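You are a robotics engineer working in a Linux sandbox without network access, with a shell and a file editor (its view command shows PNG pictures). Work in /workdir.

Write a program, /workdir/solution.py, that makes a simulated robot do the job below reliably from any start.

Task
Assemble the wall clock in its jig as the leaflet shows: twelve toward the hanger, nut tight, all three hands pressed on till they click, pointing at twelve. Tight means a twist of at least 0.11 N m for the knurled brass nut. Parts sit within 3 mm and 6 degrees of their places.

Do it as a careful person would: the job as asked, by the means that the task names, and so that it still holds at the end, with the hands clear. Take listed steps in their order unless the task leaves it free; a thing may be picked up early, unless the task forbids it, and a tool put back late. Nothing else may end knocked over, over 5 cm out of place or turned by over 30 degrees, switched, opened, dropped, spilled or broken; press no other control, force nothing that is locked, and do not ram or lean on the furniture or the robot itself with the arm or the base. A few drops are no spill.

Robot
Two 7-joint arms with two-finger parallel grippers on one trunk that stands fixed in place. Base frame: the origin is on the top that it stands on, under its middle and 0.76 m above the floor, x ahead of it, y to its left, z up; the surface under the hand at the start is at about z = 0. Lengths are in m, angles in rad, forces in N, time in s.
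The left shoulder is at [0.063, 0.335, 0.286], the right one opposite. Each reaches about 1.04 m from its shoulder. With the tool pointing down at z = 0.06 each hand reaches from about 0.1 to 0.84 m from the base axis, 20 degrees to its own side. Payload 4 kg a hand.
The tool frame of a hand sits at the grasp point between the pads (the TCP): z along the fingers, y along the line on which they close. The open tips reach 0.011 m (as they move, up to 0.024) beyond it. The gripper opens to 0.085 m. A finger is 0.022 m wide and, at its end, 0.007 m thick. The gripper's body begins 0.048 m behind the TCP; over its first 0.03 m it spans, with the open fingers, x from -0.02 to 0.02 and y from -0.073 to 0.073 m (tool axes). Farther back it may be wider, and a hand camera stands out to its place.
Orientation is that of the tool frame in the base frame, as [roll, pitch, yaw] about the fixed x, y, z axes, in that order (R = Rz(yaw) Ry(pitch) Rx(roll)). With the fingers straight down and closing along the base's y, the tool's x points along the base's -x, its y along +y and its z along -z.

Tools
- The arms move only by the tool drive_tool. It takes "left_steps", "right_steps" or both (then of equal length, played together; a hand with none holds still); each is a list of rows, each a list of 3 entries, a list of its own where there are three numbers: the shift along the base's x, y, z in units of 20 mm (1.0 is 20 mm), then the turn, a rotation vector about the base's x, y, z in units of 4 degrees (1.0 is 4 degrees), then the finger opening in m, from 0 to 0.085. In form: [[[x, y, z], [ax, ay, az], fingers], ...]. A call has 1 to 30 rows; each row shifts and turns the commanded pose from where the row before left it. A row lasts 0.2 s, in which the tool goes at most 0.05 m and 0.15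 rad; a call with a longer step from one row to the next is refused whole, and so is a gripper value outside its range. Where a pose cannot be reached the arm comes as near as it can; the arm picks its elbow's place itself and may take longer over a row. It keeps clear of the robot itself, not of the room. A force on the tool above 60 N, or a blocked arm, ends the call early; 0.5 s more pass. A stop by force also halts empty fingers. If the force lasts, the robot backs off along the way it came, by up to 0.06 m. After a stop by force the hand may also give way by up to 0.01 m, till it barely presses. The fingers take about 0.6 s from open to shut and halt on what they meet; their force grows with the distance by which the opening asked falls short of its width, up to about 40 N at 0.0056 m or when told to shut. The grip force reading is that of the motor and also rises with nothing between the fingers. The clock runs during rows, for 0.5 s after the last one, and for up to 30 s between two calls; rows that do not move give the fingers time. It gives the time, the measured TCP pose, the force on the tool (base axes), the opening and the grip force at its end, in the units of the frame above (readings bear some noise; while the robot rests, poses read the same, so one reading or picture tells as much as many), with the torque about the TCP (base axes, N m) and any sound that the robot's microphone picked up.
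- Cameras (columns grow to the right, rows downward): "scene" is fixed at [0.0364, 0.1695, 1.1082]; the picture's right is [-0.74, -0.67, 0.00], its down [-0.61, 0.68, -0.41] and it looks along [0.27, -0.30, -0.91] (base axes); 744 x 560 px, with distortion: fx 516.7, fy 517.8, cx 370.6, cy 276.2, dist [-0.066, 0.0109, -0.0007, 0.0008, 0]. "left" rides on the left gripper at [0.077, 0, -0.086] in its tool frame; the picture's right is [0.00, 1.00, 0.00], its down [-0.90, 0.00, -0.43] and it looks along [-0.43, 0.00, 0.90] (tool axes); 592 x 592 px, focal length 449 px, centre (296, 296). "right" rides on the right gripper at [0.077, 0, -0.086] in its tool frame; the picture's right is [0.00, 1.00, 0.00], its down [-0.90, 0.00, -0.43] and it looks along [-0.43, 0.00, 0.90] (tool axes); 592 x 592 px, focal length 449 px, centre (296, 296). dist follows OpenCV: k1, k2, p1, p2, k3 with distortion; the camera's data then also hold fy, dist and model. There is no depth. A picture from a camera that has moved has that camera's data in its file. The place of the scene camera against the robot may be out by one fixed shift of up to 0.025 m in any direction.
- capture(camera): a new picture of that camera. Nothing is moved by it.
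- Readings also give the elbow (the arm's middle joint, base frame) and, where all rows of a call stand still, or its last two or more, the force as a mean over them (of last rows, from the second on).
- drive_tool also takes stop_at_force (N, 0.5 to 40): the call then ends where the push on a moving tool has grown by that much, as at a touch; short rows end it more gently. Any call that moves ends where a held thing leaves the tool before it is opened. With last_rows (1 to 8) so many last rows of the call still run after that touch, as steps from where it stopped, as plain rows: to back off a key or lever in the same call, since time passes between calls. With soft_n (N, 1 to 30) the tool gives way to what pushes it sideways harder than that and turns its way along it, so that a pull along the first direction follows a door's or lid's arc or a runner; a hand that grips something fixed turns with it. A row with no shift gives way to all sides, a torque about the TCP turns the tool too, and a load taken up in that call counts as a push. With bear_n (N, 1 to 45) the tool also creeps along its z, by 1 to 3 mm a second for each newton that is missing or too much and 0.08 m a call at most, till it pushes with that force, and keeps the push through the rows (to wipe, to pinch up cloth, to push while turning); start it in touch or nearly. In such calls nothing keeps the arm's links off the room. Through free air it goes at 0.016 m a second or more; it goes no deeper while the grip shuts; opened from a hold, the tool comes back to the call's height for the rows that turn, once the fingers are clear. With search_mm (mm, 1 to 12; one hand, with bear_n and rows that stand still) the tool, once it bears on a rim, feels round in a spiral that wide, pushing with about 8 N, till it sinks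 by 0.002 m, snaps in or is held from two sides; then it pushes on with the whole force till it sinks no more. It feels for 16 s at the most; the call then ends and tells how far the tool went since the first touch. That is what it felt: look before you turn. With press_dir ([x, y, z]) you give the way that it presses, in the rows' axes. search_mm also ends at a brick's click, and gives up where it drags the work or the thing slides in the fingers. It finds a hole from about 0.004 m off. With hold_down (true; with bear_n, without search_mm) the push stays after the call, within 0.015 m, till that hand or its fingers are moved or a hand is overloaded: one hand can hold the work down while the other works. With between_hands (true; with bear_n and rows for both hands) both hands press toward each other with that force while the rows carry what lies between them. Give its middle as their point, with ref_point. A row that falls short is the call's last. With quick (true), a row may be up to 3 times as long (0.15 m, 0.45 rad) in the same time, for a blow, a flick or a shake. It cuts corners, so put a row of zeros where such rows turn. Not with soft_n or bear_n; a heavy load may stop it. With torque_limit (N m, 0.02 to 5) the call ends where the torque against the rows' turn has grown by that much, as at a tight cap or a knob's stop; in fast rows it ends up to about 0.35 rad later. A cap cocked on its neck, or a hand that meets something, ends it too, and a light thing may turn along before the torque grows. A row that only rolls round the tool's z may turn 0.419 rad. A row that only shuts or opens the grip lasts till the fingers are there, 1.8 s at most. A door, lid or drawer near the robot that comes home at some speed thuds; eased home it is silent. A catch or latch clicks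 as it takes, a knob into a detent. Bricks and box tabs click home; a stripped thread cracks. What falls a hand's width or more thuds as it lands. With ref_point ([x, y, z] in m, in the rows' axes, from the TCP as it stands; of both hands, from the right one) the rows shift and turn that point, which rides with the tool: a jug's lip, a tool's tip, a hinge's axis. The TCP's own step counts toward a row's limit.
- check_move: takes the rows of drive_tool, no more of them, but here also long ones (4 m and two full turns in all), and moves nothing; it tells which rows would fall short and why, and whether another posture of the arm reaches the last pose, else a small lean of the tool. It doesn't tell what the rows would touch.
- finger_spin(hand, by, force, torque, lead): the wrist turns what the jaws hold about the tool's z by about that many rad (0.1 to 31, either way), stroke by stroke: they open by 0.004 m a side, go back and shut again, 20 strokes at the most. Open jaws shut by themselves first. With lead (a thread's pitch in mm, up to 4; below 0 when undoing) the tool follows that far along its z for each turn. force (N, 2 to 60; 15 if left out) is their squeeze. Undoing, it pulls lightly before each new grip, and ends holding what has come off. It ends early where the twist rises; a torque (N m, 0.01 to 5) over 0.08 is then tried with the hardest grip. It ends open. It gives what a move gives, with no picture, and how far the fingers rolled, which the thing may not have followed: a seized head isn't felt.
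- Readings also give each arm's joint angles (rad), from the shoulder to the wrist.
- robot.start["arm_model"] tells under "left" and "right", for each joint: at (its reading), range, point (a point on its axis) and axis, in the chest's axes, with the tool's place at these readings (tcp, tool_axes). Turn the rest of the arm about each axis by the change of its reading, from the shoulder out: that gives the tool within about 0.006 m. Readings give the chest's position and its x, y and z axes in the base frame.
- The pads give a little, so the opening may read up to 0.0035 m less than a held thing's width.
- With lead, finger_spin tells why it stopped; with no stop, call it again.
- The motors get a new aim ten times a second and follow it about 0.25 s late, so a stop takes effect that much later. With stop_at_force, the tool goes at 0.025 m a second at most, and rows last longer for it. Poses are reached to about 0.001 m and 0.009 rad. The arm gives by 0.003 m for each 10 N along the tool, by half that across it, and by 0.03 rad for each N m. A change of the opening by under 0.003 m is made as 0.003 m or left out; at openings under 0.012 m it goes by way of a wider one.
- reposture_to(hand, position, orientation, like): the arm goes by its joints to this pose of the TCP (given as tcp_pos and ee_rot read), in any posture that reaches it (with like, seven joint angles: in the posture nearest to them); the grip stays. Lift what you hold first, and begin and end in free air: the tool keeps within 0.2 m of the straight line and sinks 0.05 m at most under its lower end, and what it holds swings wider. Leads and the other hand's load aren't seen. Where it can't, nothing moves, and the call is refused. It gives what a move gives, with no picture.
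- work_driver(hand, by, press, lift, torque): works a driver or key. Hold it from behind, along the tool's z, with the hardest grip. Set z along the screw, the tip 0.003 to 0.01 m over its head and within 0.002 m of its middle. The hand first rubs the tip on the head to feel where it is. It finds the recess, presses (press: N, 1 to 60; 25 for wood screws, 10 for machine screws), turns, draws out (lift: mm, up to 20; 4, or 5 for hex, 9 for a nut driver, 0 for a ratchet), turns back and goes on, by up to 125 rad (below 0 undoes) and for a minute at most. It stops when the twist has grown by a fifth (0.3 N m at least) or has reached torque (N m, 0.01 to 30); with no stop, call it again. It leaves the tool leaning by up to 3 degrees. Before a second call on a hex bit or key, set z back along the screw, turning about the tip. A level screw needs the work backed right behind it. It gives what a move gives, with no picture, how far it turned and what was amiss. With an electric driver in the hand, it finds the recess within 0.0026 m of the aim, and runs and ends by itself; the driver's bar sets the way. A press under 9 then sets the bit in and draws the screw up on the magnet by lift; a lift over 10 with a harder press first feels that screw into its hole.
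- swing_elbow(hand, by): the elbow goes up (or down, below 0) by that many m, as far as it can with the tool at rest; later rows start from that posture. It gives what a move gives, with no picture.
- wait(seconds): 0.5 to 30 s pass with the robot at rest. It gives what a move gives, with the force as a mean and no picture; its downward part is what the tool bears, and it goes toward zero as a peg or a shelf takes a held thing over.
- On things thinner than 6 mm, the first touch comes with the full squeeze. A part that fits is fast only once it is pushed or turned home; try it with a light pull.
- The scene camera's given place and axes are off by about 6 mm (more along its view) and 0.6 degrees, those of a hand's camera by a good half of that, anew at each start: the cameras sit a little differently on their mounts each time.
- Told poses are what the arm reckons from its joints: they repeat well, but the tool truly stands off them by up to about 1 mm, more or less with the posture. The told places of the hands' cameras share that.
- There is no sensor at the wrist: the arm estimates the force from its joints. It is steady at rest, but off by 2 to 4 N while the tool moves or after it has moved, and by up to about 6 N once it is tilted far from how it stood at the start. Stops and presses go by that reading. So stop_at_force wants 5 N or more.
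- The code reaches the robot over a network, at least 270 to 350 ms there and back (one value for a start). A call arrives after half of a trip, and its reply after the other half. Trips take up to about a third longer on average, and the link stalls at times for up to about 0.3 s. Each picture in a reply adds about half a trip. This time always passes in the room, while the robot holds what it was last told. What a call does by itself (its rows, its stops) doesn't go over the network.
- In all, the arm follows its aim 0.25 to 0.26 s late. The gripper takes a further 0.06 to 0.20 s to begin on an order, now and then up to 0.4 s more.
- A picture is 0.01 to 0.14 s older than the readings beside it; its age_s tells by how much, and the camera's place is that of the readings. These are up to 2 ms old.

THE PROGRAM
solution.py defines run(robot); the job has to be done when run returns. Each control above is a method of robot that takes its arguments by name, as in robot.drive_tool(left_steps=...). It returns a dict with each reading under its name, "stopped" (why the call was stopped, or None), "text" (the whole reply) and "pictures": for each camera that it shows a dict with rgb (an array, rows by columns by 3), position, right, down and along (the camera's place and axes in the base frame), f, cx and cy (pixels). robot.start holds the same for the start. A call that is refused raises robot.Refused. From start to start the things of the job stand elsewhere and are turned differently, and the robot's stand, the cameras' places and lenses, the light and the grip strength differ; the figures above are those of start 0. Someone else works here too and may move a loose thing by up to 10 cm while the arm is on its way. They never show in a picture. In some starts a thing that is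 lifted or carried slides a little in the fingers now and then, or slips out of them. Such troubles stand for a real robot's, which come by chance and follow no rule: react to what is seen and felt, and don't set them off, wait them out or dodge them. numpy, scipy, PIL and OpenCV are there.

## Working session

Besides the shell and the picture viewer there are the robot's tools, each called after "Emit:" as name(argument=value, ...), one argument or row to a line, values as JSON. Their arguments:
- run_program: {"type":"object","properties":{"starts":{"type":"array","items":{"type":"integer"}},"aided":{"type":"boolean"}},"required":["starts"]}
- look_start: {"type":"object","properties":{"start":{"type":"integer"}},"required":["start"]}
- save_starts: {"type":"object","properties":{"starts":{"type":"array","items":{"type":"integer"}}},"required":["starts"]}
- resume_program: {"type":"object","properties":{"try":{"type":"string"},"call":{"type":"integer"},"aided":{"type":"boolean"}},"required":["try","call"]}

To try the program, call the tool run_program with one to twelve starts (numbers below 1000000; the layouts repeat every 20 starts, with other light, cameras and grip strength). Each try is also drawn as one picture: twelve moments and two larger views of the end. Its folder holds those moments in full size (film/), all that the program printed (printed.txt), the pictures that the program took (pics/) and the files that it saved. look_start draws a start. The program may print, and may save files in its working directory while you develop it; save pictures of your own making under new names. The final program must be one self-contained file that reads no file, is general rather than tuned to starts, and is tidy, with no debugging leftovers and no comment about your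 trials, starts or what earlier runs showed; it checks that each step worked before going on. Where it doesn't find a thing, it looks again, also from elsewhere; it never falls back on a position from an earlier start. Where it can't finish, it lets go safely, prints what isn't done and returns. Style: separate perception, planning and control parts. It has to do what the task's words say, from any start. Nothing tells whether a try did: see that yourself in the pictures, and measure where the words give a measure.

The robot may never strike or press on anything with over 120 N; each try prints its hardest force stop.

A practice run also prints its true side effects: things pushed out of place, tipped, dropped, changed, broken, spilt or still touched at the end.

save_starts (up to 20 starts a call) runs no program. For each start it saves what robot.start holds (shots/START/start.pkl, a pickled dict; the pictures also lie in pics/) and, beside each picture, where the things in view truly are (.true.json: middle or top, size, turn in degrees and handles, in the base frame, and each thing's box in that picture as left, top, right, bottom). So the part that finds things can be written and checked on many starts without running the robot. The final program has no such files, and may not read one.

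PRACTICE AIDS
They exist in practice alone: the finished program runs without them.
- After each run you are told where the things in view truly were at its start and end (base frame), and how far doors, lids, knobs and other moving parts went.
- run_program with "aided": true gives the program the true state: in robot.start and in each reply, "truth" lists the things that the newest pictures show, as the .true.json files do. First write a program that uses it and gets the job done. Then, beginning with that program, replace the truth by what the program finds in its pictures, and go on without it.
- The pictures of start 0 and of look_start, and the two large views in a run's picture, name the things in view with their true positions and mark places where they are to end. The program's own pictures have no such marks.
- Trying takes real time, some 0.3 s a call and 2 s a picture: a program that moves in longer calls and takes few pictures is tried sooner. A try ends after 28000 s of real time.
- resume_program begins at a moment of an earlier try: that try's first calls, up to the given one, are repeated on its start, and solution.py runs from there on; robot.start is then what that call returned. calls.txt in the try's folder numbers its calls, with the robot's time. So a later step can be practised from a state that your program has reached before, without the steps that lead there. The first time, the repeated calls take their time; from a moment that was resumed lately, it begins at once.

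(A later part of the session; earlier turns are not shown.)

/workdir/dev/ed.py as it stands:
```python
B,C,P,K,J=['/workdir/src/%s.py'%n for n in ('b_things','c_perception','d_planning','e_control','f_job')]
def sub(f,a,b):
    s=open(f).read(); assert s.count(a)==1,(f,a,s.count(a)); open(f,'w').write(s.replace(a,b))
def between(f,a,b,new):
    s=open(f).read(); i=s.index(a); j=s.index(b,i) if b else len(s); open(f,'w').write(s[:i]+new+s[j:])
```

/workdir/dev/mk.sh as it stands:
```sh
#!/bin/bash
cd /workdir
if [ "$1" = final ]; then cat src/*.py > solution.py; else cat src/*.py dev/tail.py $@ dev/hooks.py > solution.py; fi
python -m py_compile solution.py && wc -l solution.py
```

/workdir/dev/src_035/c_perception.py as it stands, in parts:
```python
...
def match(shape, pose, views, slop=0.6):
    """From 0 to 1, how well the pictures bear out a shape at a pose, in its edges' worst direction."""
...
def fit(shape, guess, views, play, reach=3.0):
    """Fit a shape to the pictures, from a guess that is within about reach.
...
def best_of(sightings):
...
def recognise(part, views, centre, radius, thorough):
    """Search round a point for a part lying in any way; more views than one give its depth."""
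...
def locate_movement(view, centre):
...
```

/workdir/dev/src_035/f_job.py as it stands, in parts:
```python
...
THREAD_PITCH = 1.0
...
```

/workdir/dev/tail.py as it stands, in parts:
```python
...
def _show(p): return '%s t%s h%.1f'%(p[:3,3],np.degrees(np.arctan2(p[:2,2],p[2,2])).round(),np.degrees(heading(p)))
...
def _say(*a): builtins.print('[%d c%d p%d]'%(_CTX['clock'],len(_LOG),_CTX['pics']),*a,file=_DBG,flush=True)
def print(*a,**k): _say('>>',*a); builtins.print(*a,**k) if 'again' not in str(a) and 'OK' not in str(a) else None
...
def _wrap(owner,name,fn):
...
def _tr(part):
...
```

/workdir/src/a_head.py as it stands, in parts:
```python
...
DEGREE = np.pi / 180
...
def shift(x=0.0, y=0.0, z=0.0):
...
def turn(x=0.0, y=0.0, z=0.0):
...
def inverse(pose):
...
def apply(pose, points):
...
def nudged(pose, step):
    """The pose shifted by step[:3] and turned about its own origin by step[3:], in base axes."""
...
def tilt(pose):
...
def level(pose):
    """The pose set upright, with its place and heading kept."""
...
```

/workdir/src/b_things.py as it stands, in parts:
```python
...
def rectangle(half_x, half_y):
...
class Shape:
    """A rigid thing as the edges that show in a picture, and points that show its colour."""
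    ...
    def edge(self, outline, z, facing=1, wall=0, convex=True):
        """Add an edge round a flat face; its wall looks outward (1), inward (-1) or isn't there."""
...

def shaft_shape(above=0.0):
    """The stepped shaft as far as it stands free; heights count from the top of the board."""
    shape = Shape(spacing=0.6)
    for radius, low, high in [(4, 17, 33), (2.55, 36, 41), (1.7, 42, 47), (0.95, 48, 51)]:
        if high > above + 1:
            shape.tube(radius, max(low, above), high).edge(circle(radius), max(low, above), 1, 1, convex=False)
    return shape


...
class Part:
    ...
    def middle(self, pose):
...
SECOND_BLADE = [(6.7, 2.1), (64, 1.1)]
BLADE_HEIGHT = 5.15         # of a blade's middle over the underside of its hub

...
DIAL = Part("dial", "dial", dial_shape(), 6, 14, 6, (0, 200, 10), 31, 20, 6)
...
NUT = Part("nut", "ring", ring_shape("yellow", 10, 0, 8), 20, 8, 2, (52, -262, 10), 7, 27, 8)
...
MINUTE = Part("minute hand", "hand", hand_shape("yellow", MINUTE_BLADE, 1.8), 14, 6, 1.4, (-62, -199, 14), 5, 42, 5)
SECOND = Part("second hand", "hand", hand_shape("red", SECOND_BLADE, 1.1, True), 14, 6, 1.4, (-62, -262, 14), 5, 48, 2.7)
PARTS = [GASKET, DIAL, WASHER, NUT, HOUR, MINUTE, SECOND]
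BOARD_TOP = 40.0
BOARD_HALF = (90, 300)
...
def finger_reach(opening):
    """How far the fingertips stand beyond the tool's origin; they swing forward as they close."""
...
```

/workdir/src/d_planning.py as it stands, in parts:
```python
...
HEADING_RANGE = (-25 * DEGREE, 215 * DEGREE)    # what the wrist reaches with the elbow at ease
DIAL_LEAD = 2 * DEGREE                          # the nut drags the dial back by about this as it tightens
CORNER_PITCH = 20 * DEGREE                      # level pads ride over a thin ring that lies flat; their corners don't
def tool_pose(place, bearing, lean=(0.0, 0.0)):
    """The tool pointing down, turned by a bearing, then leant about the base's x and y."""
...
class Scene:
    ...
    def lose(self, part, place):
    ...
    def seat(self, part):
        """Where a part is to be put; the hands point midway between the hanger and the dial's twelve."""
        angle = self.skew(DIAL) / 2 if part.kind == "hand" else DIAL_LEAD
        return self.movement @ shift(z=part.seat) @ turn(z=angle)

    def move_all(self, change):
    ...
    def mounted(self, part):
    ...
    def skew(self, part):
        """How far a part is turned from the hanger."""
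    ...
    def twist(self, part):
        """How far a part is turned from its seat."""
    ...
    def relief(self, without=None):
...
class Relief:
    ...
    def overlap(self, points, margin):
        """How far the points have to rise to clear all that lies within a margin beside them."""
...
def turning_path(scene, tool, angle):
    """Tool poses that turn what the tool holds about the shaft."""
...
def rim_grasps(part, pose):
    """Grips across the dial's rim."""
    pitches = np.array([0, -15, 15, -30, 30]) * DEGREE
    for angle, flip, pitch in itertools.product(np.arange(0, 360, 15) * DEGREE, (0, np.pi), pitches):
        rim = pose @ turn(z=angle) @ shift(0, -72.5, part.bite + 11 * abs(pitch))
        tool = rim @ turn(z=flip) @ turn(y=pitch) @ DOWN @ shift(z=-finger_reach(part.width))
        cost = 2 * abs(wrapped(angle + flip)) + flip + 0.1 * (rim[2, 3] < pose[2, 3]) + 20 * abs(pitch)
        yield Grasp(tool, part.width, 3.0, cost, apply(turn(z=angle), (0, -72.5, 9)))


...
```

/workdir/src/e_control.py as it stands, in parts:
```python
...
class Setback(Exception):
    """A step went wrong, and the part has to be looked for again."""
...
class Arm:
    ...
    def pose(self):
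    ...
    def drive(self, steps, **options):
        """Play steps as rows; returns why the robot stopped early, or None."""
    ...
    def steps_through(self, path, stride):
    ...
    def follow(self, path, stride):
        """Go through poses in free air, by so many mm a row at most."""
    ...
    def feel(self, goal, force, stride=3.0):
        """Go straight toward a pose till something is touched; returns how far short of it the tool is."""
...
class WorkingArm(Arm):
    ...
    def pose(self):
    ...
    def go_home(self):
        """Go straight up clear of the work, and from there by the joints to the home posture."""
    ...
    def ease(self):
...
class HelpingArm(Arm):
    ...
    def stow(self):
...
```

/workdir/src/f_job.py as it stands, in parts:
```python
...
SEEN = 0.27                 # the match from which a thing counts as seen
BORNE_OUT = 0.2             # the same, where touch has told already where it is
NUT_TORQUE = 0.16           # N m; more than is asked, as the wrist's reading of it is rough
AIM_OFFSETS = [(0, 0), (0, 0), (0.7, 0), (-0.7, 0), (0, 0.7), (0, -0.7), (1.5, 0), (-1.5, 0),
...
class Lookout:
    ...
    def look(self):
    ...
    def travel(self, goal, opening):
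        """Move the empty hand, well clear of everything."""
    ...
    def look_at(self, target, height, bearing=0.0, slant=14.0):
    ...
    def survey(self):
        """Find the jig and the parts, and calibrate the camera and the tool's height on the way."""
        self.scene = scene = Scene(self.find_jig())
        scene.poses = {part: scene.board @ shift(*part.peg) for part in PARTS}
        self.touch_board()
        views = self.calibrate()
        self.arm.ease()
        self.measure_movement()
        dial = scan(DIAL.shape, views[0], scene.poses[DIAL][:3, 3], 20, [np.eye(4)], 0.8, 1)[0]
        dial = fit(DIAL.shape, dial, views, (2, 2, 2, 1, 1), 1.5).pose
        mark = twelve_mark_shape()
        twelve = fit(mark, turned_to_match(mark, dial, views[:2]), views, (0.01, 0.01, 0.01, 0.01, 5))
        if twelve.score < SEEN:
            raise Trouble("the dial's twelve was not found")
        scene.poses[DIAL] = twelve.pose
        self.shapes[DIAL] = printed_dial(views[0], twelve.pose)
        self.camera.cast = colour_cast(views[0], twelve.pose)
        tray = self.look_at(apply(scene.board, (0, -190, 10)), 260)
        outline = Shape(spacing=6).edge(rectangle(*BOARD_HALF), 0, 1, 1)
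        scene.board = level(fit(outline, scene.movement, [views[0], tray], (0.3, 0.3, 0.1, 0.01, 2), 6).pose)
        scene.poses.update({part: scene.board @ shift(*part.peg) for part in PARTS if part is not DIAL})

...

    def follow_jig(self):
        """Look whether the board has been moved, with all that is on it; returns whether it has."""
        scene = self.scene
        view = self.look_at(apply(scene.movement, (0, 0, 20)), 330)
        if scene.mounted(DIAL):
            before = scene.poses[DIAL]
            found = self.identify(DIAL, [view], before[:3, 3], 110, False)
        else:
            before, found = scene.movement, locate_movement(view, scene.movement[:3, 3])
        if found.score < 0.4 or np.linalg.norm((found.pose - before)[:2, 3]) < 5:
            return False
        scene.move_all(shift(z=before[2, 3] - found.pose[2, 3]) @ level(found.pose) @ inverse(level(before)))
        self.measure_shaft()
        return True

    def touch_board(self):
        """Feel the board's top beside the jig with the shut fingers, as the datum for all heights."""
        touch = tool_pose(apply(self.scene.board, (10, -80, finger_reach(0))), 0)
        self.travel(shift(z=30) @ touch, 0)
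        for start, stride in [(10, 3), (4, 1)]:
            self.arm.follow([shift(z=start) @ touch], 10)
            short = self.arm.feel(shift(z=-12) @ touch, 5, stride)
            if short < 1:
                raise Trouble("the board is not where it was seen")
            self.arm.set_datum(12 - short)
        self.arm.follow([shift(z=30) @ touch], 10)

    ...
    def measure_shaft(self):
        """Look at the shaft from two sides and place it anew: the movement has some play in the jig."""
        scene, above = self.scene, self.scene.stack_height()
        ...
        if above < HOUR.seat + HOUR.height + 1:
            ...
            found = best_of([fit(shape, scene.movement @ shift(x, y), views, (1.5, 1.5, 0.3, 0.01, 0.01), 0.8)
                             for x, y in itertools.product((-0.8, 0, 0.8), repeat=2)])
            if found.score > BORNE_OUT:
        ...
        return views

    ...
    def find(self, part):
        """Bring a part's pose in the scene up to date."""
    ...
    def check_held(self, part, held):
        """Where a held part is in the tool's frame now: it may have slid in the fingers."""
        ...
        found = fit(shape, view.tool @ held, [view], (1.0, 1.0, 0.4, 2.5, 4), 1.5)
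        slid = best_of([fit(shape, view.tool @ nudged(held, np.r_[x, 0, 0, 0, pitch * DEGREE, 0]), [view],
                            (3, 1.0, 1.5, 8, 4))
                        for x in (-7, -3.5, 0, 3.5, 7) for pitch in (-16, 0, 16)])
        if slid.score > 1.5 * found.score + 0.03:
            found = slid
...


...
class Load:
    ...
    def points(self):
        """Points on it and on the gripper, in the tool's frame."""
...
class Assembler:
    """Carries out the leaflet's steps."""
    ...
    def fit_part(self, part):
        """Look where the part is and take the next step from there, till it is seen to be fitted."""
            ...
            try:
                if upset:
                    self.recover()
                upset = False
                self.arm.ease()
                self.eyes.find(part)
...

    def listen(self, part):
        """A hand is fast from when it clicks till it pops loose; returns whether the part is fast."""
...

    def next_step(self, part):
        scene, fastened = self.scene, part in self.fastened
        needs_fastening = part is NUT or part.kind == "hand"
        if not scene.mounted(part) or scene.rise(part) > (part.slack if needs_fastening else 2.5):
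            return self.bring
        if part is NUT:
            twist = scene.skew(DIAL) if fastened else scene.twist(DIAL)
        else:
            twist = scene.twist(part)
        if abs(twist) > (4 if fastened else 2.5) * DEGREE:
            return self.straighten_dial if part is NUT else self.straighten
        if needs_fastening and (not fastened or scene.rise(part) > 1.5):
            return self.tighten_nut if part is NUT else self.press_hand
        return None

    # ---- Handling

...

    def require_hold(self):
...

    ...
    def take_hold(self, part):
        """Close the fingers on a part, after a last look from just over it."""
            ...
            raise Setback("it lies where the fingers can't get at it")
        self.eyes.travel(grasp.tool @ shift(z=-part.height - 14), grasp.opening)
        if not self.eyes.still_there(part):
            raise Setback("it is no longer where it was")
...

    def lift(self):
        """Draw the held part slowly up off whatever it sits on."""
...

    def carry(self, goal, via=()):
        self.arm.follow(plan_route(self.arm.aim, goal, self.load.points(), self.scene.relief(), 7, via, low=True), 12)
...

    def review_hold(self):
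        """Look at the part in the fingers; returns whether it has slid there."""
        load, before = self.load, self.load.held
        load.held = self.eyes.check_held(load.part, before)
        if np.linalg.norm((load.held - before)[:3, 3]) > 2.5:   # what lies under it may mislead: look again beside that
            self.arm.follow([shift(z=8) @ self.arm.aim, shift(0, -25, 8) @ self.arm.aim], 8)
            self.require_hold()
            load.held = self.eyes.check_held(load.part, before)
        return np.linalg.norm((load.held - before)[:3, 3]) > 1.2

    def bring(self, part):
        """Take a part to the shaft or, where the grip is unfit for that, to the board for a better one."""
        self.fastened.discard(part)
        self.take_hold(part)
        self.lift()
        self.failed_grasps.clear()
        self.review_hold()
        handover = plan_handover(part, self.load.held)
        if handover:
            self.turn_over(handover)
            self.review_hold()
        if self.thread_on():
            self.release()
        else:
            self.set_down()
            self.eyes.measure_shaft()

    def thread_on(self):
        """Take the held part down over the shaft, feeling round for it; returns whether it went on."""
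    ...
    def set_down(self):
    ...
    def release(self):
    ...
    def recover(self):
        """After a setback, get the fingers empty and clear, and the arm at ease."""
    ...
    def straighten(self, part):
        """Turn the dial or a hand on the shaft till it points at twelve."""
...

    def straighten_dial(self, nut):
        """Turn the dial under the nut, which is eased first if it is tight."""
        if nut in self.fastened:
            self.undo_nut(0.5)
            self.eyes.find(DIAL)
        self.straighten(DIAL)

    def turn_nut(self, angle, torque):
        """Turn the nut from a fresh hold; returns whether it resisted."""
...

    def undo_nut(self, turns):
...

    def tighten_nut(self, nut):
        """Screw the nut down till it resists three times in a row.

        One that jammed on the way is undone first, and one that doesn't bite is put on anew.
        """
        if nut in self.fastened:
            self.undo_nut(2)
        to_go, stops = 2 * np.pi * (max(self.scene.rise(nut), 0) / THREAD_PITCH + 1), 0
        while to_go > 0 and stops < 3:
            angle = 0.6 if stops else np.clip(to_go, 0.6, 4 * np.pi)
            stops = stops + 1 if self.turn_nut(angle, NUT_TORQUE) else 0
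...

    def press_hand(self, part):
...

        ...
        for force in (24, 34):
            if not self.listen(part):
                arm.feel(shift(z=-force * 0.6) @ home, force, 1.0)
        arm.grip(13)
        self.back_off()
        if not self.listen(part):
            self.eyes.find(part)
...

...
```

```bash
cd /workdir/dev; cat > e4.py <<'E'
from ed import *
sub(B,"BLADE_HEIGHT = 5.15 ","RIM_RADIUS = 71.4           # from the dial's middle to that of two flat pads across its rim\nBLADE_HEIGHT = 5.15 ")
sub(P,"shift(0, -72.5, part.bite","shift(0, -RIM_RADIUS, part.bite")
sub(P,"(0, -72.5, 9)","(0, -RIM_RADIUS, 9)")
sub(P,"# the nut drags the dial back by about this as it tightens","# the dial creeps back by about this as the nut is run down")
sub(P,'''        angle = self.skew(DIAL) / 2 if part.kind == "hand" else DIAL_LEAD
''','''        angle = self.skew(DIAL) / 2 if part.kind == "hand" else DIAL_LEAD * (not self.mounted(NUT))
''')
sub(B,"def shaft_shape(",'''def board_shape():
    return Shape(spacing=6).edge(rectangle(*BOARD_HALF), 0, 1, 1)


def shaft_shape(''')
sub(J,"NUT_TORQUE = 0.16 ","NUT_TORQUE = 0.21 ")
between(J,"        tray = self.look_at(apply(scene.board, (0, -190, 10)), 260)","        scene.poses.update(",
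'''        views = [views[0], self.look_at(apply(scene.board, (0, -190, 10)), 260)]
        scene.board = level(fit(board_shape(), scene.movement, views, (0.3, 0.3, 0.1, 0.01, 2), 6).pose)
''')
between(J,"    def follow_jig(self):","    def touch_board",'''    def follow_jig(self):
        """Look whether the board has been moved, with all that is on it; returns whether it has."""
        scene, seat = self.scene, self.scene.seat(DIAL)[:3, 3]
        views = [self.look_at(seat, 330)]
        found = recognise(DIAL, views, seat, 110, False)
        if found.score < SEEN or tilt(found.pose) > 4 * DEGREE or abs(found.pose[2, 3] - seat[2]) > 4:
            found = locate_movement(views[0], scene.movement[:3, 3])    # as the dial is not on the shaft
        if found.score < SEEN or np.linalg.norm(found.pose[:2, 3] - seat[:2]) < 3:
            return False
        views.append(self.look_at(apply(scene.board, (0, -190, 10)), 330))
        moved = shift(*found.pose[:2, 3] - seat[:2]) @ scene.board
        board = best_of([fit(board_shape(), moved @ turn(z=angle * DEGREE), views, (0.5, 0.5, 0.1, 0.01, 2), 6)
                         for angle in range(-30, 31, 2)])
        if board.score < max(match(board_shape(), scene.board, views, 2), BORNE_OUT):
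            return False
        scene.move_all(shift(z=BOARD_TOP - board.pose[2, 3]) @ level(board.pose) @ inverse(level(scene.board)))
        self.measure_shaft()
        return True

''')
sub(J,"itertools.product((-0.8, 0, 0.8), repeat=2)","itertools.product((-1.6, -0.8, 0, 0.8, 1.6), repeat=2)")
between(J,"        slid = best_of([fit(shape, view.tool @ nudged(held","        if slid.score",
'''        slides = [nudged(held, np.r_[x, 0, 0, 0, pitch * DEGREE, 0])
                  for x in (-7, -3.5, 0, 3.5, 7) for pitch in (-16, 0, 16)]
        if part is DIAL:
            tips = shift(z=finger_reach(part.width))
            slides += [tips @ turn(x=roll * DEGREE) @ inverse(tips) @ held for roll in (-16, -8, 8, 16)]
        slid = best_of([fit(shape, view.tool @ slide, [view], (3, 1.0, 1.5, 8, 4)) for slide in slides])
''')
sub(J,'''                if upset:
                    self.recover()
''','''                if upset:
                    self.recover()
                    self.eyes.follow_jig()
''')
between(J,"    def next_step(self, part):","    # ---- Handling",'''    def next_step(self, part):
        """What is to be done next with a part, or None. What is fast is never lifted, as the clock would come too."""
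        scene, fastened = self.scene, part in self.fastened
        needs_fastening = part is NUT or part.kind == "hand"
        if not scene.mounted(part) or not fastened and scene.rise(part) > (part.slack if needs_fastening else 2.5):
            return self.bring
        seated = scene.rise(part) < 1.5
        if part is NUT and not seated:
            return self.tighten_nut
        if abs(scene.twist(DIAL if part is NUT else part)) > (3.5 if fastened else 2.5) * DEGREE:
            return self.straighten_dial if part is NUT else self.straighten
        if needs_fastening and not (fastened and seated):
            return self.tighten_nut if part is NUT else self.press_hand
        return None

''')
sub(J,'''        self.eyes.travel(grasp.tool @ shift(z=-part.height - 14), grasp.opening)
''','''        over = grasp.tool @ shift(z=-part.height - 14)
        self.eyes.travel(over, grasp.opening)
        if not arm.at_ease:
            arm.go_home()
            self.eyes.travel(over, grasp.opening)
''')
between(J,"    def lift(self):","    def carry(",'''    def clearance(self):
        """How far the fingers and the held part are above all that is under them."""
        return -self.scene.relief().overlap(apply(self.arm.aim, self.load.points()), 2)

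    def lift(self):
        """Draw the held part slowly up off whatever it sits on."""
        self.arm.follow([shift(z=3 - min(self.clearance(), 0)) @ self.arm.aim], 5)
        self.require_hold()

''')
between(J,"    def review_hold(self):","    def bring(",'''    def review_hold(self):
        """Look at the part in the fingers; returns whether it has slid there.

        One that seems to have slid far is raised to see whether it is caught, and then
        looked at from a place beside, as what lies under it may mislead.
        """
        arm, load, before = self.arm, self.load, self.load.held
        load.held = self.eyes.check_held(load.part, before)
        if np.linalg.norm((load.held - before)[:3, 3]) > 2.5:
            arm.follow([shift(z=10) @ arm.aim], 5)
            self.require_hold()
            load.held = self.eyes.check_held(load.part, load.held)
            if self.clearance() < 2:
                arm.feel(shift(z=-25) @ arm.aim, 5)
                self.let_go()
                raise Setback("it hung on its peg")
            arm.follow([shift(y=-25) @ arm.aim], 8)
            self.require_hold()
            load.held = self.eyes.check_held(load.part, load.held if load.part is DIAL else before)
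        return np.linalg.norm((load.held - before)[:3, 3]) > 1.2

''')
sub(J,'''            self.set_down()
            self.eyes.measure_shaft()
''','''            self.set_down()
            if not self.eyes.follow_jig():
                self.eyes.measure_shaft()
''')
sub(J,'''        self.release()
        self.scene.lose(load.part, load.part.middle(self.scene.poses[load.part]))
''','''        self.let_go()

    def let_go(self):
        """Release a part that may come to lie in any way."""
        part = self.load.part
        try:
            self.release()
        finally:
            self.scene.lose(part, part.middle(self.scene.poses[part]))
''')
sub(J,'''                self.lift()
                self.set_down()
''','''                self.lift()
                self.review_hold()
                self.set_down()
''')
between(J,"    def straighten_dial(self, nut):","    def turn_nut",'''    def straighten_dial(self, nut):
        """Ease the nut and turn the dial under it."""
        self.undo_nut(0.25)
        self.eyes.find(DIAL)
        self.straighten(DIAL)

''')
between(J,"    def tighten_nut(self, nut):","        while to_go",'''    def tighten_nut(self, nut):
        """Run the nut down near its seat or, once it is there, screw till it resists three times in a row.

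        One that jammed on the way is undone first, and one that doesn't bite is put on anew.
        """
        rise = self.scene.rise(nut)
        if nut in self.fastened:
            self.undo_nut(2)
        to_go, stops = 2 * np.pi * (rise - 0.6 if rise >= 1.5 else max(rise, 0) + 1) / THREAD_PITCH, 0
''')
sub(J,'''            if not self.listen(part):
                arm.feel(shift(z=-force * 0.6) @ home, force, 1.0)
''','''            arm.feel(shift(z=-force * 0.6) @ home, force, 1.0)
            if self.listen(part):
                break
''')
E
python e4.py; cd ..; sed -n '/def tighten_nut/,/def withdraw/p' src/f_job.py
```

```text
    def tighten_nut(self, nut):
        """Run the nut down near its seat or, once it is there, screw till it resists three times in a row.

        One that jammed on the way is undone first, and one that doesn't bite is put on anew.
        """
        rise = self.scene.rise(nut)
        if nut in self.fastened:
            self.undo_nut(2)
        to_go, stops = 2 * np.pi * (rise - 0.6 if rise >= 1.5 else max(rise, 0) + 1) / THREAD_PITCH, 0
        while to_go > 0 and stops < 3:
            angle = 0.6 if stops else np.clip(to_go, 0.6, 4 * np.pi)
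            stops = stops + 1 if self.turn_nut(angle, NUT_TORQUE) else 0
            to_go -= min(angle, 0.2) if stops else angle
        self.scene.poses[nut] = self.scene.seat(nut)
        if stops == 3:
            self.fastened.add(nut)
            return
        self.eyes.find(nut)
        if self.scene.rise(nut) > 4.5:
            self.undo_nut(2)
            self.bring(nut)

    def press_hand(self, part):
        """Press on the hub with the fingertips, either side of the shaft, till the hand clicks.

        One that doesn't is put on anew.
        """
        arm, scene = self.arm, self.scene
        top = part.shape.skin[:, 2].max() + (2 if part is SECOND else 0)
        home = tool_pose(apply(scene.seat(part), (0, 0, top + finger_reach(8))), heading(scene.movement))
        self.eyes.travel(shift(z=SHAFT_TOP + 12 - part.seat) @ home, 20)
        arm.grip(0 if part is SECOND else 8)
        arm.feel(home, 5)
        for force in (24, 34):
            arm.feel(shift(z=-force * 0.6) @ home, force, 1.0)
            if self.listen(part):
                break
        arm.grip(13)
        self.back_off()
        if not self.listen(part):
            self.eyes.find(part)
            self.bring(part)

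    def withdraw(self):
```

```bash
cd /workdir/dev; cat > x_nut.py <<'E'

def _lab(s):
    rng=np.random.default_rng(int(abs(s.arm.robot.start['left_tcp_pos'][0])*1e5)+int(s.arm.robot.start['pictures']['left']['rgb'][:9,:9].sum()))
    s.helper.stow(); s.arm.go_home(); s.eyes.survey()
    def tr():
        s.eyes.look()
        g=lambda n:_TRUTH.get(n,{})
        return 'nut yaw %s z %s dial %s mov %s'%(g('knurled brass nut').get('yaw'),g('knurled brass nut').get('foot_top_z'),g('berry clock dial').get('yaw'),g('clock movement').get('yaw'))
    old=s.turn_nut
    def logged(a,t):
        r=old(a,t); _say('SPIN %.2f %.2f'%(a,t),r,s.arm.last_spin,tr()); return r
    osc=s.arm.screw
    def sc(*a):
        r=osc(*a); q=s.arm.reply; s.arm.last_spin=(re.findall(r'(?:rolled|strokes): (\S+)',q['text']),q.get('heard')); return r
    s.arm.screw=sc; s.turn_nut=logged
    def push():
        y=rng.choice([-230,-90,100,240]); d=rng.uniform(12,35)
        t=tool_pose(apply(s.scene.board,(-106,y,-16+finger_reach(0))),90*DEGREE)
        s.arm.ease(); s.eyes.travel(shift(z=60)@t,0); s.arm.follow([t],8)
        s.arm.drive(s.arm.steps_through([shift(x=9+d)@t],3)); s.arm.aim=s.arm.pose; s.arm.follow([shift(x=-8)@s.arm.aim],3); s.arm.go_home(); s.eyes.look()
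        _say('PUSH',y,d,_TRUTH['clock work board']['centre'],_TRUTH['clock work board']['yaw'])
    if rng.random()<0.55:
        when=rng.integers(4)
        for i,p in enumerate(PARTS[:4]):
            if i==when: push()
            s.fit_part(p); print('OK',p.name)
        for t in (0.3,0.4,0.55,0.75,1.0):
            if not s.turn_nut(0.8,t): break
    else:
        for p in PARTS:
            s.fit_part(p); print('OK',p.name)
            if p in (MINUTE,SECOND):
                s.eyes.find(p); s.take_hold(p)
                _say('TWIST'); s.arm.follow(turning_path(s.scene,s.arm.aim,rng.choice([-9,9])*DEGREE),3); s.release()
                s.fit_part(p); _say('END',_tr(p))
    s.done=PARTS
Assembler.assemble=_lab
_LIMIT=[1150,900]
_wrap(Lookout,'follow_jig',lambda r,s:_say(' follow_jig',r,_show(s.scene.board)))
E
cd ..; dev/mk.sh dev/x_nut.py
```

```text
2019 solution.py
```

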